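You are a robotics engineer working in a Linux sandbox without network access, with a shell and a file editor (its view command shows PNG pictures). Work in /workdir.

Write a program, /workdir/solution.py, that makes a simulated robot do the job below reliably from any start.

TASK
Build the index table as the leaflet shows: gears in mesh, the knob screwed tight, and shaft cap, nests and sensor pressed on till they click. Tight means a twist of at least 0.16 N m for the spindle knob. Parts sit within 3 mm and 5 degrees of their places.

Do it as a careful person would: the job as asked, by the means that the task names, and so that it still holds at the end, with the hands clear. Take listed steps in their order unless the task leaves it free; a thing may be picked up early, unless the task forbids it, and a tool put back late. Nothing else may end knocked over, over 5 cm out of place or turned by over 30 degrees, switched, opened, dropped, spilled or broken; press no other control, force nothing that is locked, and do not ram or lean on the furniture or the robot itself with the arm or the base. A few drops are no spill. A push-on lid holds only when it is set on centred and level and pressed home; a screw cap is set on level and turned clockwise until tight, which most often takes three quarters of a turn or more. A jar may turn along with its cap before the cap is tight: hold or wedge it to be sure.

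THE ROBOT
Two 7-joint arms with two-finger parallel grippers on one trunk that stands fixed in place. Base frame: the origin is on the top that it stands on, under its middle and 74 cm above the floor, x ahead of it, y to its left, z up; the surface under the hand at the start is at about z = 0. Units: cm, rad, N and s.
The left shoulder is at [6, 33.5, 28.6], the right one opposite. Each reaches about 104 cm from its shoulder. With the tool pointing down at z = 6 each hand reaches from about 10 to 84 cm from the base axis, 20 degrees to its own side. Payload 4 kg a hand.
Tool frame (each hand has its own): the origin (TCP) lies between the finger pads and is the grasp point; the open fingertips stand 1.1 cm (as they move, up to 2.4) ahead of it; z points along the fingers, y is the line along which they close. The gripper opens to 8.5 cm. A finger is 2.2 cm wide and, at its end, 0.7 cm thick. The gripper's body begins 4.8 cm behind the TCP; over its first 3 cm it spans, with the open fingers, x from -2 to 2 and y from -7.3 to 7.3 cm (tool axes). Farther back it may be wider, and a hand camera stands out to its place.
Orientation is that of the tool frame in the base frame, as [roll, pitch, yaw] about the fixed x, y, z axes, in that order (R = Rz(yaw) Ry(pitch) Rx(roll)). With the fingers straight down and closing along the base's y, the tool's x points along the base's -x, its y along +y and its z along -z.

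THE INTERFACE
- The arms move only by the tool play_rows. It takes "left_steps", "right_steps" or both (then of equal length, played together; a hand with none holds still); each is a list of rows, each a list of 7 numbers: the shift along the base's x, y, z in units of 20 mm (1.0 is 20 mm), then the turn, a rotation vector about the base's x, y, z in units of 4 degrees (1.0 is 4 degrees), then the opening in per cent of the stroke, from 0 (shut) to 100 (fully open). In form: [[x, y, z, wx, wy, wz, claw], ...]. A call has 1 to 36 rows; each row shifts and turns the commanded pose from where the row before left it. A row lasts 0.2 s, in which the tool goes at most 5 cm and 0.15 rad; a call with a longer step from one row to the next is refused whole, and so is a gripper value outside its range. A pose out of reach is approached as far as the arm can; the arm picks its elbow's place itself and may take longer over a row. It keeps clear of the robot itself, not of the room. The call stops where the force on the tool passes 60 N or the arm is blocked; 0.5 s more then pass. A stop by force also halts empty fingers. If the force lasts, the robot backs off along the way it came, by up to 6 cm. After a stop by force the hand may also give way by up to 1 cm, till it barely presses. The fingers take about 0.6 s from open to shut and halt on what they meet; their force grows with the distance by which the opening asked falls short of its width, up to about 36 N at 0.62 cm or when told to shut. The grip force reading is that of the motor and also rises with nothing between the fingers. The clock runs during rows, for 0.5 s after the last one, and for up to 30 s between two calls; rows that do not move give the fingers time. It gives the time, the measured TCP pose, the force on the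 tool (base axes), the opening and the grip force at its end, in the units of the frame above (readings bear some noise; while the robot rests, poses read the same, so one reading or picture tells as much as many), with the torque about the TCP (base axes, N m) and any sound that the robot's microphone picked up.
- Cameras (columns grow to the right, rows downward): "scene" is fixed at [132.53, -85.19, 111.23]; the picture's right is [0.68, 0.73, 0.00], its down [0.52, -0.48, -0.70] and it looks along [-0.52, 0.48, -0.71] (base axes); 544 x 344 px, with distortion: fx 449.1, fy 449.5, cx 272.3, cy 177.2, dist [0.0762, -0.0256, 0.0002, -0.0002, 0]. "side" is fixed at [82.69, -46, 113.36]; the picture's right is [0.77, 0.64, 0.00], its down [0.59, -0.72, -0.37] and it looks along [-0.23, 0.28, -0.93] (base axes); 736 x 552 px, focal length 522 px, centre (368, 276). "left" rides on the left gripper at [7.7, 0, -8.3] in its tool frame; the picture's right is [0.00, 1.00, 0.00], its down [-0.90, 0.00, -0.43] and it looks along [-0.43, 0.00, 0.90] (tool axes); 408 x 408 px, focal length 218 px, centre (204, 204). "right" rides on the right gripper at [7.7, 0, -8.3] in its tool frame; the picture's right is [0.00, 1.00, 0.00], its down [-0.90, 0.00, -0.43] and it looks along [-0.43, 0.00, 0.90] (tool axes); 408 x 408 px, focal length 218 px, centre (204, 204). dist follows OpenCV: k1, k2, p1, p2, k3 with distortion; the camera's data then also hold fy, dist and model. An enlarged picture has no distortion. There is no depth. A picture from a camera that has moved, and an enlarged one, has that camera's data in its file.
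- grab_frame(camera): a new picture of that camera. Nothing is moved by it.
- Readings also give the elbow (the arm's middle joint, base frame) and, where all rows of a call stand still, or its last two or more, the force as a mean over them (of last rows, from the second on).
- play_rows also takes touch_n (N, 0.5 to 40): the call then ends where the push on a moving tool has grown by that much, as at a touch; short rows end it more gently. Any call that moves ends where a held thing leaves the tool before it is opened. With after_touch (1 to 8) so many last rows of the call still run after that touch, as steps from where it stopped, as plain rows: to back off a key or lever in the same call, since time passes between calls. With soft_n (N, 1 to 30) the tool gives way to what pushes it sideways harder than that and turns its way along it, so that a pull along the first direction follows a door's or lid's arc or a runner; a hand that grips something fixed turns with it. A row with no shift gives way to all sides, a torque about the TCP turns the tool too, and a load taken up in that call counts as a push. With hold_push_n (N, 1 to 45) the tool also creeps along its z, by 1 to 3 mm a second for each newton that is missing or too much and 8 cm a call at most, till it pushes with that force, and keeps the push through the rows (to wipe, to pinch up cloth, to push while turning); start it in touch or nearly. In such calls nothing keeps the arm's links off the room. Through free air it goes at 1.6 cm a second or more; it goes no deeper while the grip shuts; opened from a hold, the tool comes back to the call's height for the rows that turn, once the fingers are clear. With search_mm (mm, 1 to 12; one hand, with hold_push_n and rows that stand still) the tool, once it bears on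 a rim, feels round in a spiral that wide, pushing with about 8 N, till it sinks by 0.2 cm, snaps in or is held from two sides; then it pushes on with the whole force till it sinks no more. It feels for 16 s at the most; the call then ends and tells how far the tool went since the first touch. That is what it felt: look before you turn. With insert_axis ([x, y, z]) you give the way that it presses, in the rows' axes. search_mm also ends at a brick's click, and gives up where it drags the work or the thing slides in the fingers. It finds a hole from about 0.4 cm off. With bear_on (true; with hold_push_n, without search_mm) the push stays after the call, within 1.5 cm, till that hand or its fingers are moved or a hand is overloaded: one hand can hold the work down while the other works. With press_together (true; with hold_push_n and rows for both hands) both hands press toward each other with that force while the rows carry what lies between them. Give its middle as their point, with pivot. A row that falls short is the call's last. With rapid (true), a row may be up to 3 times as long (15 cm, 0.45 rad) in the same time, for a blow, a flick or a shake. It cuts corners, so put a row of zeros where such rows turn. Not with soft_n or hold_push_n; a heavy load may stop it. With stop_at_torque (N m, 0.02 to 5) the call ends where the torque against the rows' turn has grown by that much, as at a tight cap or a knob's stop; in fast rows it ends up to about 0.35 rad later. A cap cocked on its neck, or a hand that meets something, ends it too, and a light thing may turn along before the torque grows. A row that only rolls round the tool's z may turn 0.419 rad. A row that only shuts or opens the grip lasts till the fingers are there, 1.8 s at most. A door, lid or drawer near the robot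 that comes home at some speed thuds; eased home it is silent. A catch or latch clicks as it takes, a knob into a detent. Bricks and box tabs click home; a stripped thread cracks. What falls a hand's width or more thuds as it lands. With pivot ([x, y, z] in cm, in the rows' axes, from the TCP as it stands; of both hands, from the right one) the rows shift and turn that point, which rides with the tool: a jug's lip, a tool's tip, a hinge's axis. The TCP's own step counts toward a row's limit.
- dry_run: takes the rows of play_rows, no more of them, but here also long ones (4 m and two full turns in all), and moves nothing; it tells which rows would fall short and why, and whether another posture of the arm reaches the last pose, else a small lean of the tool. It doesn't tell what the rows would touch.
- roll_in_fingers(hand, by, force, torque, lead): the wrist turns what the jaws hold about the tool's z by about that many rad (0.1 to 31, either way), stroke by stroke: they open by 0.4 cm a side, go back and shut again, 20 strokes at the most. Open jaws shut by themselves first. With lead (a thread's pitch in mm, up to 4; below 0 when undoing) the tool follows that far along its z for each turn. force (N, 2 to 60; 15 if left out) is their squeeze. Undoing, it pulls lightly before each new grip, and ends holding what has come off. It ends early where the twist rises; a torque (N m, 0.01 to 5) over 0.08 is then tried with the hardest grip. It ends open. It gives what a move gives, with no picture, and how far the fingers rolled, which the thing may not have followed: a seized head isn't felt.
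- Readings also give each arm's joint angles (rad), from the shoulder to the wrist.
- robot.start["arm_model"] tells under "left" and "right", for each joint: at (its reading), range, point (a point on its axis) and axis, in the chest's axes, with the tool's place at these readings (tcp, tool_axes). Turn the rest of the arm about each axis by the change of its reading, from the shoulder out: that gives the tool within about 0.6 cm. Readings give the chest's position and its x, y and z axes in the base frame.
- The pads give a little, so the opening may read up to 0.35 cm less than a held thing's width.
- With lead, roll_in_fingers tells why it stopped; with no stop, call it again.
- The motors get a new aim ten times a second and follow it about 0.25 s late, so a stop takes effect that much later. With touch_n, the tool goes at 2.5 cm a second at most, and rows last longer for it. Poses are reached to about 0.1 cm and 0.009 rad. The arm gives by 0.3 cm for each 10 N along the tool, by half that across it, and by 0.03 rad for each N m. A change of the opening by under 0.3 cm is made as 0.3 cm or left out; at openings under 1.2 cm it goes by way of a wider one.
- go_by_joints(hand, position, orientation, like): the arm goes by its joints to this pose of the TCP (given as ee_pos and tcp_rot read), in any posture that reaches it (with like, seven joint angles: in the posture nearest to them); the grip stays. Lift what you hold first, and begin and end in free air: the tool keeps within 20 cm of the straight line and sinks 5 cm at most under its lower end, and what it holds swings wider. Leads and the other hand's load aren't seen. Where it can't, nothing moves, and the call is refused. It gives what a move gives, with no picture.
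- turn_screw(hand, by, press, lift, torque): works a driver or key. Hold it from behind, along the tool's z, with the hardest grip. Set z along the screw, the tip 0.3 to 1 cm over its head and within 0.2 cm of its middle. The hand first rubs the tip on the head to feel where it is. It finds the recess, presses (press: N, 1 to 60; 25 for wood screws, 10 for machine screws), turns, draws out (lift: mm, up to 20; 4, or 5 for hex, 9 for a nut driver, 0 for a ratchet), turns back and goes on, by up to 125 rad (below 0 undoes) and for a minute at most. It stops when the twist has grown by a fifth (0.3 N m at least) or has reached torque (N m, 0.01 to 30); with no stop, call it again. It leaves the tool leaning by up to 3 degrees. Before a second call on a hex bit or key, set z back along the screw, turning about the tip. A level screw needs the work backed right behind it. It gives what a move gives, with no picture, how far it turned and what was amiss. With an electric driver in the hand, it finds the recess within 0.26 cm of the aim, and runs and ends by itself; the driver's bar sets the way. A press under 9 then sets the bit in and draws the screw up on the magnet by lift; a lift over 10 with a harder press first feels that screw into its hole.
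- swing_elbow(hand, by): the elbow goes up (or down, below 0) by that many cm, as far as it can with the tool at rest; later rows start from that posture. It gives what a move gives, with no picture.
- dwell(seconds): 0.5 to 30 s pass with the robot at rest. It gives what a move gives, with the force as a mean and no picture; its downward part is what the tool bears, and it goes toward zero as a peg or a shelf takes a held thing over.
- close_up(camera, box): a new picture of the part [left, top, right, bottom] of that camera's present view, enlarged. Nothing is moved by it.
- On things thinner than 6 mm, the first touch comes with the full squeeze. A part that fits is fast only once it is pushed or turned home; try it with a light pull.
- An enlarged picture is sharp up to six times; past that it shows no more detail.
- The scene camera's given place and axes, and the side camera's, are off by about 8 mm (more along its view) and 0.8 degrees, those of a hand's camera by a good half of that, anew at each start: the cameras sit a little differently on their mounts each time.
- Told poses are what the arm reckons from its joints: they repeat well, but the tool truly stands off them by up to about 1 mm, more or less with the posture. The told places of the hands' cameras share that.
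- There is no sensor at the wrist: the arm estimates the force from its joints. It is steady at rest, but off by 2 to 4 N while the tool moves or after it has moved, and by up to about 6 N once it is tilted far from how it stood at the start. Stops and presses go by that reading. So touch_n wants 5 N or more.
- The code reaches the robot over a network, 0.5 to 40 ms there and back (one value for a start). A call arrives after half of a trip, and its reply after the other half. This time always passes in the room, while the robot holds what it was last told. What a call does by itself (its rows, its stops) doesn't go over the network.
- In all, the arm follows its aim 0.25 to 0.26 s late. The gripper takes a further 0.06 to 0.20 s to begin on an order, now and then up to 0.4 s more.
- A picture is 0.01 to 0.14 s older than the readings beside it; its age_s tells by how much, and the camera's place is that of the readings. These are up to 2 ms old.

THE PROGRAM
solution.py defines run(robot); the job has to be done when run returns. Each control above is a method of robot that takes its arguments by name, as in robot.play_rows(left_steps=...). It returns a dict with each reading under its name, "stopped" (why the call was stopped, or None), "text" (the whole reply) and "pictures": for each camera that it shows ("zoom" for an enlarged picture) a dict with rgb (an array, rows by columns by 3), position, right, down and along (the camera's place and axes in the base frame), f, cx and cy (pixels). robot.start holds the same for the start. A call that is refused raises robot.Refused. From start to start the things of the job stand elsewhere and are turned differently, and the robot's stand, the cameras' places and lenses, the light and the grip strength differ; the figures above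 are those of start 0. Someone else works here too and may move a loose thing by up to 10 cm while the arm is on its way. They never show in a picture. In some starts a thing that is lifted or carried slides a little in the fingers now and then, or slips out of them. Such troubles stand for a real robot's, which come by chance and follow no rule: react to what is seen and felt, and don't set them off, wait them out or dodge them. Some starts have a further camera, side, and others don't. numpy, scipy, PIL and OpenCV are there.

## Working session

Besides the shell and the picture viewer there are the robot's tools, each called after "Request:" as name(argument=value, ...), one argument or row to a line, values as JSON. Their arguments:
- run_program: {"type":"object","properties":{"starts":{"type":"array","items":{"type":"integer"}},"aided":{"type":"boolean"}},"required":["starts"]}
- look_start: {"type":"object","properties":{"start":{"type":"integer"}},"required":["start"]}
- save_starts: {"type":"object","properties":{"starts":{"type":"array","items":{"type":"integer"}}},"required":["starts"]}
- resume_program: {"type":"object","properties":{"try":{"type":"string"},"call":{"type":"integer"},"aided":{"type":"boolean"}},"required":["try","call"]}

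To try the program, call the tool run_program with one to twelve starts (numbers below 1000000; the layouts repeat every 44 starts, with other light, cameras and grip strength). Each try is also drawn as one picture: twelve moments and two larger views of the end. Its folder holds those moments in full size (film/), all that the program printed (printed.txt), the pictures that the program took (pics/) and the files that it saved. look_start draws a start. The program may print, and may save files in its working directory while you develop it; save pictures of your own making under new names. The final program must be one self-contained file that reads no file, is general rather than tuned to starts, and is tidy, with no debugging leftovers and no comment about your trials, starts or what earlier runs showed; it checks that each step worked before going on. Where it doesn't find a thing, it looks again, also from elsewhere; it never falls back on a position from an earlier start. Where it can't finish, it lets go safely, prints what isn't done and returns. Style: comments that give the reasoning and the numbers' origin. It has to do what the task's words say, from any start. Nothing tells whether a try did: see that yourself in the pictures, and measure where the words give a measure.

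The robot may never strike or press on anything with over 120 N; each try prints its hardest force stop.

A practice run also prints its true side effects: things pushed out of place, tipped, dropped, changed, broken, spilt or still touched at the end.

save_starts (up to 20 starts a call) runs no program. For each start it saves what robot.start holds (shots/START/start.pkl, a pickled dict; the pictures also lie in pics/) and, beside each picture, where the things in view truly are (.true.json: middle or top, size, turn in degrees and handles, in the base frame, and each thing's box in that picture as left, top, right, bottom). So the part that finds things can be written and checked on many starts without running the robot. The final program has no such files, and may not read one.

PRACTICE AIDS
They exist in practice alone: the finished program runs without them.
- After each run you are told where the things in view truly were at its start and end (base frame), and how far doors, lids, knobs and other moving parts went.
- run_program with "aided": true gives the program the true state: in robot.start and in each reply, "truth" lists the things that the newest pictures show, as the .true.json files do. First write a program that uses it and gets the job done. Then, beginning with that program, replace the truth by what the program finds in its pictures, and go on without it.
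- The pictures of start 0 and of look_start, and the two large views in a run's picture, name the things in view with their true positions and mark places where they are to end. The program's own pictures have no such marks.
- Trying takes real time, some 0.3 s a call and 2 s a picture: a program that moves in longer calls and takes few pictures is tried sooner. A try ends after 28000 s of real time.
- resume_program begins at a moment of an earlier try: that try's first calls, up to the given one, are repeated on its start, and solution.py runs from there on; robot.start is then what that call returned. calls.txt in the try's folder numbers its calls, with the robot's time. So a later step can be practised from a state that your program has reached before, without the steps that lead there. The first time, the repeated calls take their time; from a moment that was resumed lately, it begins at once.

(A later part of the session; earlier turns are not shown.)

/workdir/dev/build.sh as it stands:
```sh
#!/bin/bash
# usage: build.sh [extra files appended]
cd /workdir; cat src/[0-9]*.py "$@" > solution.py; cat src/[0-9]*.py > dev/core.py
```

```bash
cd /workdir; sed -n 271,520p src/60_job.py
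```

```text
        if not arm.holds():
            arm.fail(f"the fingers didn't get the {kind.name}")
        arm.back_out()

    def let_go(self, arm):
        kind, arm.held = arm.held.kind, None
        arm.set_gap(kind.width + OPEN_BY)
        arm.back_out()

    def put_down(self, arm, spot):
        """It may have slid by 1 in the fingers, so the bench is felt for."""
        arm.approach(spot)
        if not arm.line(spot.backed(0.25), 0.5, touch_n=10):
            arm.line(spot.backed(-0.03), 0.25, touch_n=6)
        part = Part(arm.held.kind, arm.pose * arm.held.pose)
        if not arm.holds() or part.spot[2] > 1.5:
            arm.fail(f"the {part.kind.name} didn't get down to the bench")
        self.bench.loose.append(part.settled())
        self.let_go(arm)

    def check_hold(self, arm):
        """Measures how the part sits in the fingers: it may have slid or tipped on the way."""
        kind = arm.held.kind
        view = arm.zoom(arm.pose(arm.held.middle), kind.radius + kind.height / 2 + 0.7)
        pose, fit = match_held(view, arm.pose, arm.held)
        if fit < SURE - 0.1:        # the hand's shadow lies on it
            arm.fail(f"the {kind.name} can't be made out in the fingers")
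        tipped, arm.held.pose = np.arccos(min(pose.axes[:, 2] @ arm.held.pose.axes[:, 2], 1)), pose
        # The knob is rolled about the tool's own axis, so it has to be on that.
        if tipped > 0.12 or kind is KNOB and norm(pose(np.outer((0, kind.height), UP))[:, :2]).max() > 0.2:
            raise Trouble(f"the {kind.name} sits askew in the fingers")

    def find_peg(self, arm, place):
        """A nest's place as its peg stands now: the table turns under a light push."""
        guesses = [arm.plate * Pose.flat(0, 0, 0, turn) * arm.plate.inverse() * place for turn in span(0.2, 0.01)]
        view = arm.zoom(place.at, 2.5)
        pose = view.refine(peg_wire, view.search(peg_wire, guesses, 0.16, 0.04), (0.1, 0.1, *[FIXED] * 4))
        if view.support(peg_wire, pose) < SURE - 0.1:
            arm.fail("the nest's peg can't be made out")
        return pose.at

    def press_home(self, arm):
        """Push fits take up to 24 N, and their click tells that they are home. Then the push is eased off."""
        for force in (16, 26, 36, 2):
            if force == 2 or not self.link.snaps:
                arm.play([arm.aim] * 8, hold_push_n=force, insert_axis=[0, 0, -1])
        return self.link.snaps > 0

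    def screw_tight(self, arm):
        """0.25 N m leaves a margin over the 0.16 asked for, as the robot only estimates the twist.
        The thread has a lead of 1.25 mm and takes six turns; a call lasts for two of them. A knob
        that binds within three turns, or never does, sits askew and is screwed off again."""
        def roll(by, **options):
            lead = 1.25 * np.sign(by)
            reply = self.link.call("roll_in_fingers", hand=arm.side, by=by, force=30, lead=lead, **options)
            arm.aim = arm.pose
            return abs(reply["fingers rolled"]), reply["stopped"] or ""

        rolled, stopped = 0.0, ""
        while rolled < 70 and not stopped:
            more, stopped = roll(20, torque=0.25)
            rolled += max(more, 1)
        if rolled > 19 and "torque asked for" in stopped:
            return True
        for _ in range(6):
            roll(-20)
            if arm.holds():
                return False
        raise Trouble("the knob doesn't come off again")

    def set_on(self, arm, seat, turn):
        """Lowers the held part on to its post, turned so much from its seat, and brings it home."""
        kind, lowest = seat.kind, BEARING_DROP * (seat.kind is BEARING)
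        place = arm.plate * seat.pose(self.bench.turn) * Pose.flat(0, 0, 0, turn)
        post = seat.post_top - seat.home.at[2]

        def tool(height):
            return goal.moved(height * UP) * arm.held.pose.inverse()

        def height():
            return (place.inverse() * arm.pose * arm.held.pose).at[2]

        # If teeth meet teeth, or the square its socket's rim, it is tried a little to either side.
        for twist in np.array([0, 1, -1]) * {SMALL_GEAR: SMALL_GEAR.period / 4, DISC: 0.04}.get(kind, 0):
            goal = place * Pose.flat(0, 0, 0, twist)
            arm.back_out()
            arm.approach(Stand(tool(lowest), (CARRY - seat.home.at[2] - lowest) * UP))
            self.link.snaps = 0
            if kind is NEST:
                goal.at = self.find_peg(arm, place)
            if arm.line(tool(post + 2), 0.5, touch_n=12):
                arm.fail(f"the {kind.name} was stopped above its place")
            self.check_hold(arm)
            if arm.rate(tool(lowest + 0.1).at, tool(0).axes, 0 * UP, gaps(kind), Part(kind, goal))[0] == -np.inf:
                raise Trouble(f"the {kind.name} can't be set on as it is held")
            arm.line(tool(post + 0.5), 0.7)
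            arm.line(tool(lowest or -0.3), 0.25, touch_n=7)
            # The knob's thread takes 0.8 above its seat; higher up it stands on the spindle's tip.
            if arm.holds() and not self.link.snaps and height() > lowest + (1.0 if kind is KNOB else SEATED):
                arm.play([arm.aim] * 3, hold_push_n=10, search_mm=3, insert_axis=[0, 0, -1])
            if not arm.holds():
                raise Trouble(f"the {kind.name} slipped out")
            if kind in PUSH_FITS:
                home = self.press_home(arm)
            elif kind is KNOB:
                home = height() < 1.1 and self.screw_tight(arm)
            else:
                home = height() < lowest + SEATED
            if home:
                self.bench.filled.append(seat)
                return self.let_go(arm)
        arm.fail(f"the {kind.name} doesn't go home")

    # -------- the steps

    def confirm(self, seat):
        """Whether the part is seen to be in its place. One that slipped on to its post may be; but
        a click or a tight thread has to have been felt, or else the part is taken up again."""
        bench, kind = self.bench, seat.kind
        felt = seat in bench.filled
        part = self.survey(seat if felt or bench.missing([kind]) else None)
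        home = part and part.pose.at[2] < seat.home.at[2] + 1.5 * SEATED and (felt or kind not in (*PUSH_FITS, KNOB))
        bench.filled = [other for other in bench.filled if other is not seat] + [seat] * bool(home)
        if part and not home:
            bench.loose.append(part)
        self.touched = False
        return bool(home)

    def fit(self, seat):
        """One attempt at a step, which may only get its part nearer. Gives whether the step is done."""
        kind = self.bench.wanted = seat.kind
        if self.touched and self.confirm(seat):
            return True
        self.search([kind])
        if not self.bench.loose_of(kind):
            self.touched = True
            raise Missing(f"the {kind.name} can't be found")
        lean, ratings = self.seat_ratings(seat)
        plan = self.direct_plan(kind, lean, ratings)
        if not plan:
            arm, part, grasp, spot = self.moving_plan(kind, list(ratings))
            self.take(arm, part, grasp)
            self.put_down(arm, spot)
            return False
        arm, part, grasp, turn = plan
        self.take(arm, part, grasp)
        self.touched, self.lost_at = True, self.bench.plate.at
        self.set_on(arm, seat, turn)
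        return self.confirm(seat)

    def straighten(self):
        """The table turns freely, and pressing the nests on turns it a little. With a nest as its
        handle it is set square to the plate as in the leaflet, by 0.3 at a time. Gives whether it was."""
        bench, best = self.bench, (-np.inf,)
        self.survey()
        off = np.clip(wrap(bench.turn, np.pi / 2), -0.3, 0.3)
        if abs(off) < SQUARE:
            return True
        for arm, seat in product((arm for arm in self.arms if arm.plate), NEST_SEATS):
            nest = Part(NEST, arm.plate * seat.pose(bench.turn))
            back = arm.plate * Pose.flat(0, 0, 0, -off) * arm.plate.inverse()
            places, axes = grasps(nest, count=24)
            worth = (arm.rate(places, axes, HOVER * UP, gaps(NEST), nest) + (arm is self.active)
                     + arm.rate(back(places), back.axes @ axes, HOVER * UP, gaps(NEST), nest))
            if worth.max() > best[0]:
                best = (worth.max(), arm, Pose(places[worth.argmax()], axes[worth.argmax()]), back)
        if len(best) == 1:
            raise Cramped("no hand gets at a nest to turn the table")
        _, arm, grasp, back = best
        self.use(arm).set_gap(NEST.width + OPEN_BY)
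        arm.approach(Stand(grasp, HOVER * UP))
        if arm.line(grasp, 0.5, touch_n=10):
            arm.fail("the hand was stopped at the nest")
        goal = back * arm.pose
        arm.set_gap(0)
        # The arm lags by up to 0.2 in so short a move; a second one makes that up.
        if not arm.line(back * grasp, 0.2, touch_n=20):
            arm.line(arm.aim.moved((goal.at - arm.pose.at) * (1, 1, 0)))
        arm.set_gap(NEST.width + OPEN_BY)
        arm.back_out()
        return False

    def recover(self):
        """Backs the hand out of what it was doing, and leaves what it holds on the bench."""
        arm = self.active
        if arm.held:
            self.link.call("dwell", seconds=0.5)        # fingers that have lost their part need time to shut
        if arm.held and not arm.holds():
            kind, arm.held, self.lost_at = arm.held.kind, None, arm.pose.at
            arm.set_gap(kind.width + OPEN_BY)
        arm.back_out()
        if arm.held:
            # The lean with which it stands upright, or else lies level.
            x, _, z = arm.held.pose.axes[:, 2]
            leans = [lean for lean in wrap(np.arctan2(-x, -z) + ON_SIDE * np.array([0, 1, -1, 2])) if -1.2 < lean < 0.9]
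            spot = self.free_spot(arm, arm.held, leans[0], [arm]) or self.free_spot(arm, arm.held, leans[0], self.arms)
            if not spot:
                raise Cramped(f"there is no free spot for the {arm.held.kind.name}")
            self.put_down(arm, spot)

    def leave(self):
        self.active.park()
        return True

    def persist(self, attempt):
        """Makes attempts till one says that it is done; gives whether one did."""
        searches = self.bench.squeeze = 0
        for _ in range(TRIES):
            try:
                self.recover()
                if attempt():
                    return True
            except Trouble as trouble:
                report(trouble)
                searches += isinstance(trouble, Missing)
                self.bench.squeeze = min(self.bench.squeeze + 0.3 * isinstance(trouble, Cramped), 0.9)
            if searches == 2:
                break
        return False

    def build(self):
        """Gives what isn't done. Each step rests on those before it, so none is skipped."""
        seats, undone = list(SEATS), []
        try:
            self.find_bench()
            self.calibrate()
            self.search(KINDS)
            while seats and self.persist(partial(self.fit, seats[0])):
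                seats.pop(0)
        except Trouble as trouble:
            report(trouble)
        if not seats and not self.persist(self.straighten):
            undone.append("setting the table square")
        if self.active and not self.persist(self.leave):
            undone.append("getting the hands clear")
        return [f"fitting the {seat.kind.name}" for seat in seats] + undone


def run(robot):
    undone = Job(robot).build()
    print("Not done: " + ", ".join(undone) + "." if undone else "The index table is built.")
```

```bash
cd /workdir; dev/build.sh dev/wrap.py dev/x8.py; python -c "import ast;ast.parse(open('solution.py').read())"; wc -l solution.py
```

```text
2025 solution.py
```

Request:
run_program(
  starts=[153,154,155,156,157,158,159,160,161,162,163,164],
  aided=true,
)

```text
start 153: the program ran to its end; ended at 341 s after 152 calls; force stops 0; side effects: none; picture: runs/023_start153/film.png
truly, at the start (base frame, cm): bearing middle [35.2, -11.3, 0.5], turned 89.0 degrees; large gear middle [17.5, -16.6, 2.6], turned -3.0 degrees; small gear middle [22.7, 24.3, 0.7], turned -74.0 degrees; index disc middle [54.4, 38.1, 1.2], turned -139.0 degrees; collar middle [27.1, 6.7, 0.5], turned 108.0 degrees; shaft cap middle [20.7, 9.9, 0.7], turned -154.0 degrees; spindle knob middle [31.9, 2.9, 1.0], turned -112.0 degrees; position sensor middle [14.9, -0.1, 2.3], turned 142.0 degrees; workpiece nest middle [69.5, 45.7, 0.9], turned -83.0 degrees; workpiece nest middle [21.4, 33.2, 0.9], turned 102.0 degrees; workpiece nest middle [73.4, 52.9, 0.9], turned -133.0 degrees; workpiece nest middle [42.7, 61.7, 0.9], turned 37.0 degrees; leaflet middle [58.3, 2.6, 13.3], turned -134.0 degrees
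truly, at the end (base frame, cm): bearing middle [36.0, 23.4, 3.5], turned -178.0 degrees; large gear middle [36.1, 23.4, 6.6], turned 43.0 degrees; small gear middle [23.7, 23.9, 2.0], turned -133.0 degrees; index disc middle [54.4, 38.1, 1.2], turned -139.0 degrees; collar middle [27.1, 6.7, 0.5], turned 108.0 degrees; shaft cap middle [20.7, 9.9, 0.7], turned -154.0 degrees; spindle knob middle [31.9, 2.9, 1.0], turned -112.0 degrees; position sensor middle [14.9, -0.1, 2.3], turned 142.0 degrees; workpiece nest middle [69.5, 45.7, 0.9], turned -83.0 degrees; workpiece nest middle [21.4, 33.2, 0.9], turned 102.0 degrees; workpiece nest middle [73.4, 52.9, 0.9], turned -133.0 degrees; workpiece nest middle [42.7, 61.7, 0.9], turned 37.0 degrees
Not done: fitting the small gear, fitting the shaft cap, fitting the index disc, fitting the collar, fitting the spindle knob, fitting the nest, fitting the nest, fitting the nest, fitting the nest, fitting the position sensor.
real 572 cpu 130 rss 218

start 154: the program ran to its end; ended at 1073 s after 468 calls; force stops 0; side effects: none; picture: runs/023_start154/film.png
truly, at the start (base frame, cm): bearing middle [16.5, -12.1, 0.5], turned 128.0 degrees; large gear middle [64.6, -36.4, 2.6], turned 96.0 degrees; small gear middle [44.8, -46.6, 0.7], turned 103.0 degrees; index disc middle [24.9, 0.0, 1.2], turned -39.0 degrees; collar middle [27.6, -38.7, 0.5], turned 25.0 degrees; shaft cap middle [51.0, -52.9, 0.7], turned 26.0 degrees; spindle knob middle [44.0, -35.0, 1.0], turned 57.0 degrees; position sensor middle [48.6, -25.1, 2.3], turned 110.0 degrees; workpiece nest middle [7.0, 20.0, 0.9], turned 40.0 degrees; workpiece nest middle [11.8, -23.3, 0.9], turned -158.0 degrees; workpiece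 nest middle [1.5, 12.1, 0.9], turned 122.0 degrees; workpiece nest middle [5.1, -12.6, 0.9], turned -100.0 degrees; leaflet middle [54.9, 2.3, 13.3], turned -49.0 degrees
truly, at the end (base frame, cm): bearing middle [33.3, -20.5, 3.5], turned 140.0 degrees; large gear middle [33.3, -20.5, 6.6], turned 137.0 degrees; small gear middle [38.4, -25.7, 4.5], turned 72.0 degrees; index disc middle [33.3, -20.5, 8.2], turned -46.0 degrees; collar middle [33.3, -20.5, 9.8], turned -1.0 degrees; shaft cap middle [38.4, -25.7, 6.0], turned 4.0 degrees; spindle knob middle [33.2, -20.5, 11.5], turned 129.0 degrees; position sensor middle [23.7, -19.4, 5.9], turned -55.0 degrees; workpiece nest middle [37.1, -16.8, 8.7], turned 169.0 degrees; workpiece nest middle [29.6, -16.8, 8.7], turned 67.0 degrees; workpiece nest middle [29.5, -24.2, 8.7], turned 32.0 degrees; workpiece nest middle [37.0, -24.3, 8.7], turned -63.0 degrees; leaflet middle [54.9, 2.3, 13.3], turned -49.0 degrees
The index table is built.
real 1491 cpu 108 rss 216

start 155: the program ran to its end; ended at 1180 s after 494 calls; force stops 0; side effects: none; picture: runs/023_start155/film.png
truly, at the start (base frame, cm): bearing middle [36.2, -15.6, 0.5], turned 93.0 degrees; large gear middle [51.4, -7.6, 2.6], turned 106.0 degrees; small gear middle [27.2, -5.2, 0.7], turned 175.0 degrees; index disc middle [35.1, 49.0, 1.2], turned -93.0 degrees; collar middle [17.8, -19.1, 0.5], turned -101.0 degrees; shaft cap middle [14.5, 2.9, 0.7], turned 82.0 degrees; spindle knob middle [19.9, -2.6, 1.0], turned 114.0 degrees; position sensor middle [35.1, -29.9, 2.3], turned 31.0 degrees; workpiece nest middle [6.3, 48.7, 0.9], turned -103.0 degrees; workpiece nest middle [16.9, 32.1, 0.9],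 turned 93.0 degrees; workpiece nest middle [16.1, 51.8, 0.9], turned 37.0 degrees; workpiece nest middle [25.5, 61.2, 0.9], turned -11.0 degrees; leaflet middle [56.2, 25.5, 13.3], turned -92.0 degrees
truly, at the end (base frame, cm): bearing middle [29.0, 22.0, 3.5], turned 133.0 degrees; large gear middle [29.0, 22.0, 6.6], turned -180.0 degrees; small gear middle [29.0, 14.6, 4.5], turned -115.0 degrees; index disc middle [29.1, 22.0, 8.2], turned -180.0 degrees; collar middle [29.0, 22.0, 9.8], turned 32.0 degrees; shaft cap middle [29.0, 14.7, 6.0], turned 91.0 degrees; spindle knob middle [29.0, 22.0, 11.5], turned 117.0 degrees; position sensor middle [23.0, 29.5, 5.9], turned 140.0 degrees; workpiece nest middle [29.0, 27.3, 8.7], turned -48.0 degrees; workpiece nest middle [29.1, 16.7, 8.7], turned 176.0 degrees; workpiece nest middle [34.4, 22.1, 8.7], turned -55.0 degrees; workpiece nest middle [23.8, 22.0, 8.7], turned 151.0 degrees
The index table is built.
real 1729 cpu 241 rss 279

start 156: the program ran to its end; ended at 1007 s after 440 calls; force stops 0; side effects: none; picture: runs/023_start156/film.png
truly, at the start (base frame, cm): bearing middle [75.2, -2.3, 0.5], turned -174.0 degrees; large gear middle [91.6, -5.5, 2.6], turned 61.0 degrees; small gear middle [54.6, 6.6, 0.7], turned -136.0 degrees; index disc middle [29.4, 2.3, 1.2], turned 111.0 degrees; collar middle [73.6, -18.1, 0.5], turned 95.0 degrees; shaft cap middle [79.9, 8.0, 0.7], turned 157.0 degrees; spindle knob middle [67.5, 6.1, 1.0], turned -141.0 degrees; position sensor middle [75.0, -27.7, 2.3], turned 137.0 degrees; workpiece nest middle [18.7, -24.1, 0.9], turned -64.0 degrees; workpiece nest middle [21.2, -13.3, 0.9], turned 15.0 degrees; workpiece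 nest middle [35.4, -32.9, 0.9], turned -65.0 degrees; workpiece nest middle [12.5, 11.1, 0.9], turned 169.0 degrees; leaflet middle [57.0, 26.6, 13.3], turned -3.0 degrees
truly, at the end (base frame, cm): bearing middle [53.0, -6.0, 3.5], turned -74.0 degrees; large gear middle [53.0, -6.1, 6.6], turned 1.0 degrees; small gear middle [60.4, -6.0, 4.5], turned -33.0 degrees; index disc middle [53.0, -6.1, 8.2], turned 90.0 degrees; collar middle [53.0, -6.0, 9.8], turned 110.0 degrees; shaft cap middle [60.3, -6.0, 6.0], turned 134.0 degrees; spindle knob middle [53.0, -6.0, 11.5], turned 155.0 degrees; position sensor middle [45.5, -12.0, 5.9], turned 168.0 degrees; workpiece nest middle [52.9, -0.8, 8.7], turned -49.0 degrees; workpiece nest middle [47.7, -6.1, 8.7], turned 58.0 degrees; workpiece nest middle [58.3, -6.1, 8.7], turned -42.0 degrees; workpiece nest middle [53.0, -11.4, 8.7], turned 138.0 degrees; leaflet middle [57.0, 26.6, 13.3], turned -3.0 degrees
The index table is built.
real 1429 cpu 136 rss 269

start 157: the program ran to its end; ended at 1329 s after 576 calls; force stops 0; side effects: none; picture: runs/023_start157/film.png
truly, at the start (base frame, cm): bearing middle [35.1, 5.5, 0.5], turned -82.0 degrees; large gear middle [20.6, -13.1, 2.6], turned 145.0 degrees; small gear middle [27.3, -31.2, 0.7], turned -172.0 degrees; index disc middle [21.9, 36.0, 1.2], turned -88.0 degrees; collar middle [7.9, -24.0, 0.5], turned -64.0 degrees; shaft cap middle [36.0, -4.5, 0.7], turned 169.0 degrees; spindle knob middle [14.6, -27.0, 1.0], turned 148.0 degrees; position sensor middle [13.0, -1.9, 2.3], turned -11.0 degrees; workpiece nest middle [33.9, 37.7, 0.9], turned -7.0 degrees; workpiece nest middle [3.7, 14.9, 0.9], turned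 -81.0 degrees; workpiece nest middle [33.9, 24.8, 0.9], turned -22.0 degrees; workpiece nest middle [-3.7, 33.8, 0.9], turned -138.0 degrees; leaflet middle [51.4, 5.6, 13.3], turned -93.0 degrees
truly, at the end (base frame, cm): bearing middle [19.0, 12.0, 3.5], turned -31.0 degrees; large gear middle [19.0, 12.0, 6.6], turned 179.0 degrees; small gear middle [19.0, 4.6, 4.5], turned 171.0 degrees; index disc middle [19.0, 12.1, 8.2], turned -91.0 degrees; collar middle [19.0, 12.0, 9.8], turned 130.0 degrees; shaft cap middle [19.0, 4.7, 6.0], turned -28.0 degrees; spindle knob middle [19.0, 12.0, 11.5], turned 113.0 degrees; position sensor middle [13.0, 19.5, 5.9], turned -150.0 degrees; workpiece nest middle [18.9, 6.8, 8.7], turned -123.0 degrees; workpiece nest middle [13.7, 12.1, 8.7], turned 166.0 degrees; workpiece nest middle [19.0, 17.4, 8.7], turned -15.0 degrees; workpiece nest middle [24.3, 12.0, 8.7], turned -18.0 degrees
The index table is built.
real 1867 cpu 170 rss 216

start 158: the program ran to its end; ended at 953 s after 406 calls; force stops 0; side effects: none; picture: runs/023_start158/film.png
truly, at the start (base frame, cm): bearing middle [42.9, 8.1, 0.5], turned 79.0 degrees; large gear middle [38.4, -14.5, 2.6], turned 48.0 degrees; small gear middle [8.7, 22.5, 0.7], turned -60.0 degrees; index disc middle [36.2, 42.6, 1.2], turned -117.0 degrees; collar middle [35.2, 2.8, 0.5], turned 133.0 degrees; shaft cap middle [25.9, -23.5, 0.7], turned 105.0 degrees; spindle knob middle [15.4, -18.9, 1.0], turned -73.0 degrees; position sensor middle [23.8, -6.6, 2.3], turned -70.0 degrees; workpiece nest middle [16.7, 15.8, 0.9], turned -76.0 degrees; workpiece nest middle [15.8, 43.5, 0.9], turned 69.0 degrees; workpiece nest middle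 [18.1, 63.4, 0.9], turned -94.0 degrees; workpiece nest middle [32.9, 63.6, 0.9], turned -112.0 degrees; leaflet middle [60.4, 14.8, 13.3], turned -86.0 degrees
truly, at the end (base frame, cm): bearing middle [29.0, 22.0, 3.5], turned 71.0 degrees; large gear middle [29.0, 22.0, 6.6], turned 89.0 degrees; small gear middle [29.0, 14.6, 4.5], turned 93.0 degrees; index disc middle [29.0, 21.9, 8.2], turned -180.0 degrees; collar middle [29.0, 22.0, 9.8], turned 175.0 degrees; shaft cap middle [29.0, 14.7, 6.0], turned 171.0 degrees; spindle knob middle [29.0, 22.0, 11.5], turned -46.0 degrees; position sensor middle [23.0, 29.5, 5.9], turned -176.0 degrees; workpiece nest middle [23.7, 21.9, 8.7], turned -37.0 degrees; workpiece nest middle [34.3, 22.0, 8.7], turned 16.0 degrees; workpiece nest middle [29.0, 27.2, 8.7], turned -21.0 degrees; workpiece nest middle [29.0, 16.6, 8.7], turned 151.0 degrees
The index table is built.
real 1337 cpu 103 rss 217

start 159: the program ran to its end; ended at 568 s after 316 calls; force stops 0; side effects: none; picture: runs/023_start159/film.png
truly, at the start (base frame, cm): bearing middle [76.8, -11.3, 0.5], turned 8.0 degrees; large gear middle [94.6, -7.8, 2.6], turned -163.0 degrees; small gear middle [75.3, 6.0, 0.7], turned -58.0 degrees; index disc middle [34.6, 2.4, 1.2], turned 151.0 degrees; collar middle [53.3, 6.9, 0.5], turned 71.0 degrees; shaft cap middle [69.9, 6.5, 0.7], turned 92.0 degrees; spindle knob middle [62.6, -18.1, 1.0], turned -93.0 degrees; position sensor middle [74.3, -20.3, 2.3], turned 70.0 degrees; workpiece nest middle [48.2, -22.7, 0.9], turned 94.0 degrees; workpiece nest middle [35.9, -28.7, 0.9], turned 146.0 degrees; workpiece nest middle [39.2, -14.4, 0.9], turned -48.0 degrees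; workpiece nest middle [25.3, -22.2, 0.9], turned 152.0 degrees; leaflet middle [51.2, 26.8, 13.3], turned 2.0 degrees
truly, at the end (base frame, cm): bearing middle [53.0, -6.0, 3.5], turned -116.0 degrees; large gear middle [53.0, -6.0, 6.6], turned -178.0 degrees; small gear middle [60.3, -6.0, 4.5], turned -105.0 degrees; index disc middle [40.6, -3.3, 3.5], turned 156.0 degrees; collar middle [53.3, 6.9, 0.5], turned 71.0 degrees; shaft cap middle [60.3, -6.0, 6.0], turned 55.0 degrees; spindle knob middle [62.6, -18.1, 1.0], turned -93.0 degrees; position sensor middle [74.3, -20.3, 2.3], turned 70.0 degrees; workpiece nest middle [43.4, -31.3, 0.9], turned 97.0 degrees; workpiece nest middle [35.9, -28.7, 0.9], turned 146.0 degrees; workpiece nest middle [39.2, -14.4, 0.9], turned -48.0 degrees; workpiece nest middle [25.3, -22.2, 0.9], turned 152.0 degrees; leaflet middle [51.2, 26.8, 13.3], turned 2.0 degrees
Not done: fitting the index disc, fitting the collar, fitting the spindle knob, fitting the nest, fitting the nest, fitting the nest, fitting the nest, fitting the position sensor.
real 785 cpu 63 rss 216

start 160: the program ran to its end; ended at 1356 s after 560 calls; force stops 0; side effects: none; picture: runs/023_start160/film.png
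truly, at the start (base frame, cm): bearing middle [21.8, -40.4, 0.5], turned 173.0 degrees; large gear middle [55.8, -35.9, 2.6], turned -100.0 degrees; small gear middle [21.4, -26.0, 0.7], turned 77.0 degrees; index disc middle [23.4, 1.2, 1.2], turned -129.0 degrees; collar middle [53.4, -22.0, 0.5], turned -116.0 degrees; shaft cap middle [45.8, -43.4, 0.7], turned -104.0 degrees; spindle knob middle [70.9, -42.6, 1.0], turned 40.0 degrees; position sensor middle [56.2, -54.9, 2.3], turned 127.0 degrees; workpiece nest middle [14.2, 9.7, 0.9], turned -79.0 degrees; workpiece nest middle [6.5, -14.2, 0.9], turned -39.0 degrees; workpiece nest middle [13.9, -9.2, 0.9], turned 177.0 degrees; workpiece nest middle [8.8, 4.5, 0.9], turned 35.0 degrees; leaflet middle [56.1, 0.2, 13.3], turned -37.0 degrees
truly, at the end (base frame, cm): bearing middle [33.2, -20.5, 3.5], turned 91.0 degrees; large gear middle [33.2, -20.5, 6.6], turned -47.0 degrees; small gear middle [38.4, -25.7, 4.5], turned 60.0 degrees; index disc middle [33.2, -20.5, 8.2], turned -135.0 degrees; collar middle [33.2, -20.5, 9.8], turned -70.0 degrees; shaft cap middle [38.4, -25.7, 6.0], turned -150.0 degrees; spindle knob middle [33.2, -20.5, 11.5], turned 73.0 degrees; position sensor middle [23.7, -19.4, 5.9], turned 45.0 degrees; workpiece nest middle [29.5, -16.7, 8.7], turned -160.0 degrees; workpiece nest middle [36.9, -24.2, 8.7], turned -69.0 degrees; workpiece nest middle [29.4, -24.2, 8.7], turned 160.0 degrees; workpiece nest middle [37.0, -16.7, 8.7], turned 50.0 degrees; leaflet middle [56.1, 0.2, 13.3], turned -37.0 degrees
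The index table is built.
real 1887 cpu 241 rss 216

start 161: the program ran to its end; ended at 1876 s after 711 calls; force stops 0; side effects: none; picture: runs/023_start161/film.png
truly, at the start (base frame, cm): bearing middle [36.8, 0.6, 0.5], turned 115.0 degrees; large gear middle [21.5, -3.4, 2.6], turned 152.0 degrees; small gear middle [14.9, -19.9, 0.7], turned 66.0 degrees; index disc middle [58.0, 38.7, 1.2], turned -52.0 degrees; collar middle [28.1, 5.2, 0.5], turned 153.0 degrees; shaft cap middle [5.0, 14.4, 0.7], turned -126.0 degrees; spindle knob middle [17.3, 20.2, 1.0], turned -48.0 degrees; position sensor middle [7.1, 24.2, 2.3], turned 29.0 degrees; workpiece nest middle [55.2, 60.2, 0.9], turned -105.0 degrees; workpiece nest middle [49.4, 17.8, 0.9], turned -67.0 degrees; workpiece nest middle [73.9, 45.3, 0.9], turned 140.0 degrees; workpiece nest middle [29.5, 41.5, 0.9], turned -1.0 degrees; leaflet middle [54.5, -3.9, 13.3], turned -131.0 degrees
truly, at the end (base frame, cm): large gear middle [36.1, 23.4, 6.6], turned -136.0 degrees; small gear middle [30.9, 18.1, 4.5], turned -5.0 degrees; index disc middle [36.0, 23.4, 8.2], turned -46.0 degrees; collar middle [36.1, 23.3, 9.8], turned -117.0 degrees; shaft cap middle [30.9, 18.2, 6.0], turned -96.0 degrees; spindle knob middle [36.1, 23.3, 11.5], turned -172.0 degrees; position sensor middle [37.1, 32.9, 5.9], turned -76.0 degrees; workpiece nest middle [32.2, 19.7, 8.7], turned -129.0 degrees; workpiece nest middle [32.3, 27.2, 8.7], turned 68.0 degrees; workpiece nest middle [39.7, 19.5, 8.7], turned 142.0 degrees; workpiece nest middle [39.8, 27.0, 8.7], turned -24.0 degrees
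The index table is built.
real 2688 cpu 638 rss 218

start 162: the program ran to its end; ended at 597 s after 416 calls; force stops 0; side effects: none; picture: runs/023_start162/film.png
truly, at the start (base frame, cm): bearing middle [42.1, -38.5, 0.5], turned 63.0 degrees; large gear middle [64.9, -37.0, 2.6], turned 144.0 degrees; small gear middle [53.5, -28.6, 0.7], turned 61.0 degrees; index disc middle [27.1, -1.6, 1.2], turned 31.0 degrees; collar middle [29.3, -38.6, 0.5], turned -37.0 degrees; shaft cap middle [47.7, -11.5, 0.7], turned -119.0 degrees; spindle knob middle [50.2, -18.5, 1.0], turned -180.0 degrees; position sensor middle [49.4, -37.8, 2.3], turned 32.0 degrees; workpiece nest middle [-1.3, -13.1, 0.9], turned 130.0 degrees; workpiece nest middle [14.4, 11.7, 0.9], turned -74.0 degrees; workpiece nest middle [14.5, -21.2, 0.9], turned 49.0 degrees; workpiece nest middle [17.7, -30.7, 0.9], turned -174.0 degrees; leaflet middle [58.1, -2.0, 13.3], turned -44.0 degrees
truly, at the end (base frame, cm): bearing middle [33.2, -20.5, 3.5], turned 127.0 degrees; large gear middle [33.3, -20.5, 6.6], turned 135.0 degrees; small gear middle [38.5, -25.7, 4.5], turned 6.0 degrees; index disc middle [27.1, -1.6, 1.2], turned 31.0 degrees; collar middle [29.3, -38.6, 0.5], turned -37.0 degrees; shaft cap middle [38.7, -25.4, 6.3], turned -138.0 degrees; spindle knob middle [50.2, -18.5, 1.0], turned -180.0 degrees; position sensor middle [49.4, -37.8, 2.3], turned 32.0 degrees; workpiece nest middle [-1.3, -13.1, 0.9], turned 130.0 degrees; workpiece nest middle [14.4, 11.7, 0.9], turned -74.0 degrees; workpiece nest middle [14.5, -21.2, 0.9], turned 49.0 degrees; workpiece nest middle [17.7, -30.7, 0.9], turned -174.0 degrees; leaflet middle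 [58.1, -2.0, 13.3], turned -44.0 degrees
Not done: fitting the shaft cap, fitting the index disc, fitting the collar, fitting the spindle knob, fitting the nest, fitting the nest, fitting the nest, fitting the nest, fitting the position sensor.
real 996 cpu 207 rss 216

start 163: the program ran to its end; ended at 436 s after 253 calls; force stops 0; side effects: none; picture: runs/023_start163/film.png
truly, at the start (base frame, cm): bearing middle [14.8, 21.3, 0.5], turned -126.0 degrees; large gear middle [38.0, -14.3, 2.6], turned -62.0 degrees; small gear middle [7.4, 15.3, 0.7], turned 0.0 degrees; index disc middle [37.0, 42.6, 1.2], turned -95.0 degrees; collar middle [24.7, 1.2, 0.5], turned -32.0 degrees; shaft cap middle [22.8, -9.8, 0.7], turned 141.0 degrees; spindle knob middle [15.4, 5.9, 1.0], turned 21.0 degrees; position sensor middle [21.6, -18.2, 2.3], turned 96.0 degrees; workpiece nest middle [10.6, 58.5, 0.9], turned -98.0 degrees; workpiece nest middle [45.1, 58.4, 0.9], turned 99.0 degrees; workpiece nest middle [18.7, 36.7, 0.9], turned 44.0 degrees; workpiece nest middle [20.0, 59.9, 0.9], turned 98.0 degrees; leaflet middle [60.1, 25.3, 13.3], turned -96.0 degrees
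truly, at the end (base frame, cm): bearing middle [29.0, 22.0, 3.5], turned -69.0 degrees; large gear middle [29.0, 22.0, 6.6], turned -1.0 degrees; small gear middle [29.0, 14.6, 4.5], turned 65.0 degrees; index disc middle [32.0, 34.8, 3.5], turned -174.0 degrees; collar middle [24.7, 1.2, 0.5], turned -32.0 degrees; shaft cap middle [29.0, 14.7, 6.0], turned 155.0 degrees; spindle knob middle [15.4, 5.9, 1.0], turned 21.0 degrees; position sensor middle [21.6, -18.2, 2.3], turned 96.0 degrees; workpiece nest middle [10.6, 58.5, 0.9], turned -98.0 degrees; workpiece nest middle [45.1, 58.4, 0.9], turned 99.0 degrees; workpiece nest middle [18.7, 36.7, 0.9], turned 44.0 degrees; workpiece nest middle [20.0, 59.9, 0.9], turned 98.0 degrees
Not done: fitting the index disc, fitting the collar, fitting the spindle knob, fitting the nest, fitting the nest, fitting the nest, fitting the nest, fitting the position sensor.
real 588 cpu 58 rss 216

start 164: the program ran to its end; ended at 282 s after 185 calls; force stops 0; side effects: none; picture: runs/023_start164/film.png
truly, at the start (base frame, cm): bearing middle [25.1, 0.5, 0.5], turned 47.0 degrees; large gear middle [37.0, -16.7, 2.6], turned -33.0 degrees; small gear middle [14.5, 9.9, 0.7], turned -166.0 degrees; index disc middle [35.3, 44.9, 1.2], turned -177.0 degrees; collar middle [41.1, -5.2, 0.5], turned 179.0 degrees; shaft cap middle [37.8, 6.9, 0.7], turned 52.0 degrees; spindle knob middle [15.5, 19.6, 1.0], turned -88.0 degrees; position sensor middle [18.6, -15.9, 2.3], turned 154.0 degrees; workpiece nest middle [16.4, 30.0, 0.9], turned 161.0 degrees; workpiece nest middle [19.0, 37.4, 0.9], turned -40.0 degrees; workpiece nest middle [25.9, 67.0, 0.9], turned 76.0 degrees; workpiece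 nest middle [38.5, 66.9, 0.9], turned 62.0 degrees; leaflet middle [56.3, 11.9, 13.3], turned -90.0 degrees
truly, at the end (base frame, cm): bearing middle [29.0, 22.0, 3.5], turned 81.0 degrees; large gear middle [29.9, 5.5, 4.3], turned 37.0 degrees; small gear middle [14.5, 9.9, 0.7], turned -166.0 degrees; index disc middle [35.3, 44.9, 1.2], turned -177.0 degrees; collar middle [41.1, -5.2, 0.5], turned 179.0 degrees; shaft cap middle [37.8, 6.9, 0.7], turned 52.0 degrees; spindle knob middle [15.5, 19.6, 1.0], turned -88.0 degrees; position sensor middle [18.6, -15.9, 2.3], turned 154.0 degrees; workpiece nest middle [16.4, 30.0, 0.9], turned 161.0 degrees; workpiece nest middle [19.0, 37.4, 0.9], turned -40.0 degrees; workpiece nest middle [25.9, 67.0, 0.9], turned 76.0 degrees; workpiece nest middle [38.5, 66.9, 0.9], turned 62.0 degrees
Not done: fitting the large gear, fitting the small gear, fitting the shaft cap, fitting the index disc, fitting the collar, fitting the spindle knob, fitting the nest, fitting the nest, fitting the nest, fitting the nest, fitting the position sensor.
real 428 cpu 52 rss 218
```

```bash
cd /workdir; for s in 153 159 162 163 164; do echo "=== $s"; grep -n "DROP\|TRUTH\|TROUBLE\|STEP\|search_top\|Traceback" runs/023_start$s/dev.txt | cut -c1-220 | tail -45; done
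```

```text
=== 153
43:   search_top #113 [20.52  9.95  1.4 ] []
44:   search_top #113 [35.98 23.38  4.  ] []
45:   search_top #114 [35.98 23.38  4.9 ] []
46:   search_top #116 [34.92 22.32  3.  ] []
51:   search_top #123 [21.3  33.22  1.8 ] []
52:   search_top #124 [27.04  6.76  1.05] []
53:   search_top #125 [31.8   2.97  1.9 ] []
54:   search_top #126 [20.52  9.95  1.4 ] []
55:   search_top #126 [35.98 23.38  4.  ] []
56:   search_top #127 [35.98 23.38  4.9 ] []
57:   search_top #129 [34.92 22.32  3.  ] []
58:   search_top #132 [21.3  33.22  1.8 ] []
59:   search_top #133 [27.04  6.76  1.05] []
60:   search_top #133 [35.98 23.38  4.  ] []
61:   search_top #134 [35.98 23.38  4.9 ] []
62:   search_top #135 [34.92 22.32  3.  ] []
68:  TROUBLE no arm can take the small gear
69:STEP small gear t 291.7
70:  TROUBLE the small gear has to be taken another way
71:STEP small gear t 319.4
72:  TROUBLE no arm can take the small gear
73:STEP small gear t 319.4
74:  TROUBLE no arm can take the small gear
75:STEP small gear t 319.4
76:  TROUBLE no arm can take the small gear
77:STEP small gear t 319.4
78:  TROUBLE no arm can take the small gear
79:STEP small gear t 319.4
80:  TROUBLE no arm can take the small gear
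81:STEP small gear t 319.4
82:  TROUBLE no arm can take the small gear
83:STEP small gear t 319.4
84:  TROUBLE no arm can take the small gear
85:STEP small gear t 319.4
86:  TROUBLE no arm can take the small gear
87:STEP small gear t 319.4
88:  TROUBLE no arm can take the small gear
89:STEP small gear t 319.4
90:  TROUBLE no arm can take the small gear
91:STEP small gear t 319.4
92:  TROUBLE no arm can take the small gear
93:STEP small gear t 319.4
94:  TROUBLE no arm can take the small gear
95:STEP small gear t 319.4
96:  TROUBLE no arm can take the small gear
=== 159
16:STEP bearing t 90.8
18:STEP bearing t 116.4
19:DROPS [np.int64(0), np.int64(4), np.int64(9)]
21:DROP #72 bearing off 8.0 at [ 1.42 -7.88]
22:   TRUTH [  1.21 -13.37   0.5 ] tilt 0
23:  TROUBLE dropped
24:STEP bearing t 134.5
33:STEP large gear t 192.0
34:  TROUBLE the large gear has to be taken another way
35:STEP large gear t 198.1
36:STEP large gear t 221.5
43:STEP small gear t 264.1
45:STEP small gear t 301.1
49:STEP shaft cap t 335.5
54:STEP index disc t 364.4
55:DROP #201 index disc off 11.0 at [-10.07   4.72]
56:   TRUTH [-12.47   2.65   3.5 ] tilt 19
57:  TROUBLE dropped
58:STEP index disc t 386.3
84:  TROUBLE the index disc can't be found
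85:STEP index disc t 484.4
105:  TROUBLE the index disc can't be found
=== 162
225:   search_top #364 [ 33.33 -20.5    4.  ] []
226:   search_top #365 [ 33.33 -20.5    4.9 ] []
227:   search_top #367 [ 38.49 -25.65   5.2 ] []
228:   search_top #368 [ 34.38 -21.55   3.  ] []
229:   search_top #371 [27.19 -1.64  0.8 ] []
230:   search_top #372 [ 17.78 -30.67   1.8 ] []
231:   search_top #373 [ 29.37 -38.55   1.05] []
232:   search_top #374 [ 50.28 -18.52   1.9 ] []
233:   search_top #374 [ 33.33 -20.5    4.  ] []
234:   search_top #375 [ 33.33 -20.5    4.9 ] []
235:   search_top #376 [ 38.49 -25.65   5.2 ] []
236:   search_top #377 [ 34.38 -21.55   3.  ] []
237:   search_top #380 [27.19 -1.64  0.8 ] []
238:   search_top #381 [ 17.78 -30.67   1.8 ] []
239:   search_top #382 [ 29.37 -38.55   1.05] []
240:   search_top #383 [ 50.28 -18.52   1.9 ] []
241:   search_top #384 [ 49.47 -37.85   4.6 ] []
242:   search_top #384 [ 33.33 -20.5    4.  ] []
243:   search_top #385 [ 33.33 -20.5    4.9 ] []
244:   search_top #386 [ 38.49 -25.65   5.2 ] []
245:   search_top #387 [ 34.38 -21.55   3.  ] []
246:   search_top #390 [ 17.78 -30.67   1.8 ] []
247:   search_top #391 [ 29.37 -38.55   1.05] []
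248:   search_top #392 [ 50.28 -18.52   1.9 ] []
249:   search_top #392 [ 33.33 -20.5    4.  ] []
250:   search_top #393 [ 33.33 -20.5    4.9 ] []
251:   search_top #394 [ 38.49 -25.65   5.2 ] []
252:   search_top #395 [ 34.38 -21.55   3.  ] []
253:   search_top #398 [ 17.78 -30.67   1.8 ] []
254:   search_top #399 [ 29.37 -38.55   1.05] []
255:   search_top #400 [ 50.28 -18.52   1.9 ] []
256:   search_top #401 [ 49.47 -37.85   4.6 ] []
257:   search_top #401 [ 33.33 -20.5    4.  ] []
258:   search_top #402 [ 33.33 -20.5    4.9 ] []
259:   search_top #403 [ 38.49 -25.65   5.2 ] []
260:   search_top #404 [ 34.38 -21.55   3.  ] []
262:   search_top #408 [ 17.78 -30.67   1.8 ] []
263:   search_top #409 [ 29.37 -38.55   1.05] []
264:   search_top #410 [ 50.28 -18.52   1.9 ] []
265:   search_top #411 [ 49.47 -37.85   4.6 ] []
266:   search_top #411 [ 33.33 -20.5    4.  ] []
267:   search_top #412 [ 33.33 -20.5    4.9 ] []
268:   search_top #413 [ 38.49 -25.65   5.2 ] []
269:   search_top #414 [ 34.38 -21.55   3.  ] []
270:  TROUBLE the shaft cap can't be found
=== 163
18:STEP bearing t 82.6
19:  TROUBLE the fingers didn't get the bearing
20:STEP bearing t 109.9
22:DROPS [np.int64(4), np.int64(5), np.int64(6)]
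25:STEP large gear t 139.1
29:STEP small gear t 170.0
34:STEP shaft cap t 204.4
40:STEP index disc t 234.7
41:DROP #141 index disc off 2.5 at [-2.35  0.89]
42:   TRUTH [-12.81   2.86   3.5 ] tilt 18
43:  TROUBLE dropped
44:STEP index disc t 264.8
70:  TROUBLE the index disc can't be found
71:STEP index disc t 347.5
97:  TROUBLE the index disc can't be found
=== 164
18:STEP bearing t 82.0
19:DROPS [np.int64(1), np.int64(4), np.int64(9)]
22:STEP large gear t 109.0
24:DROP #71 large gear off 8.0 at [7.83 1.62]
25:   TRUTH [16.55  0.9   4.3 ] tilt 19
26:  TROUBLE dropped
27:STEP large gear t 130.4
49:  TROUBLE the large gear can't be found
50:STEP large gear t 205.1
80:  TROUBLE the large gear can't be found
```

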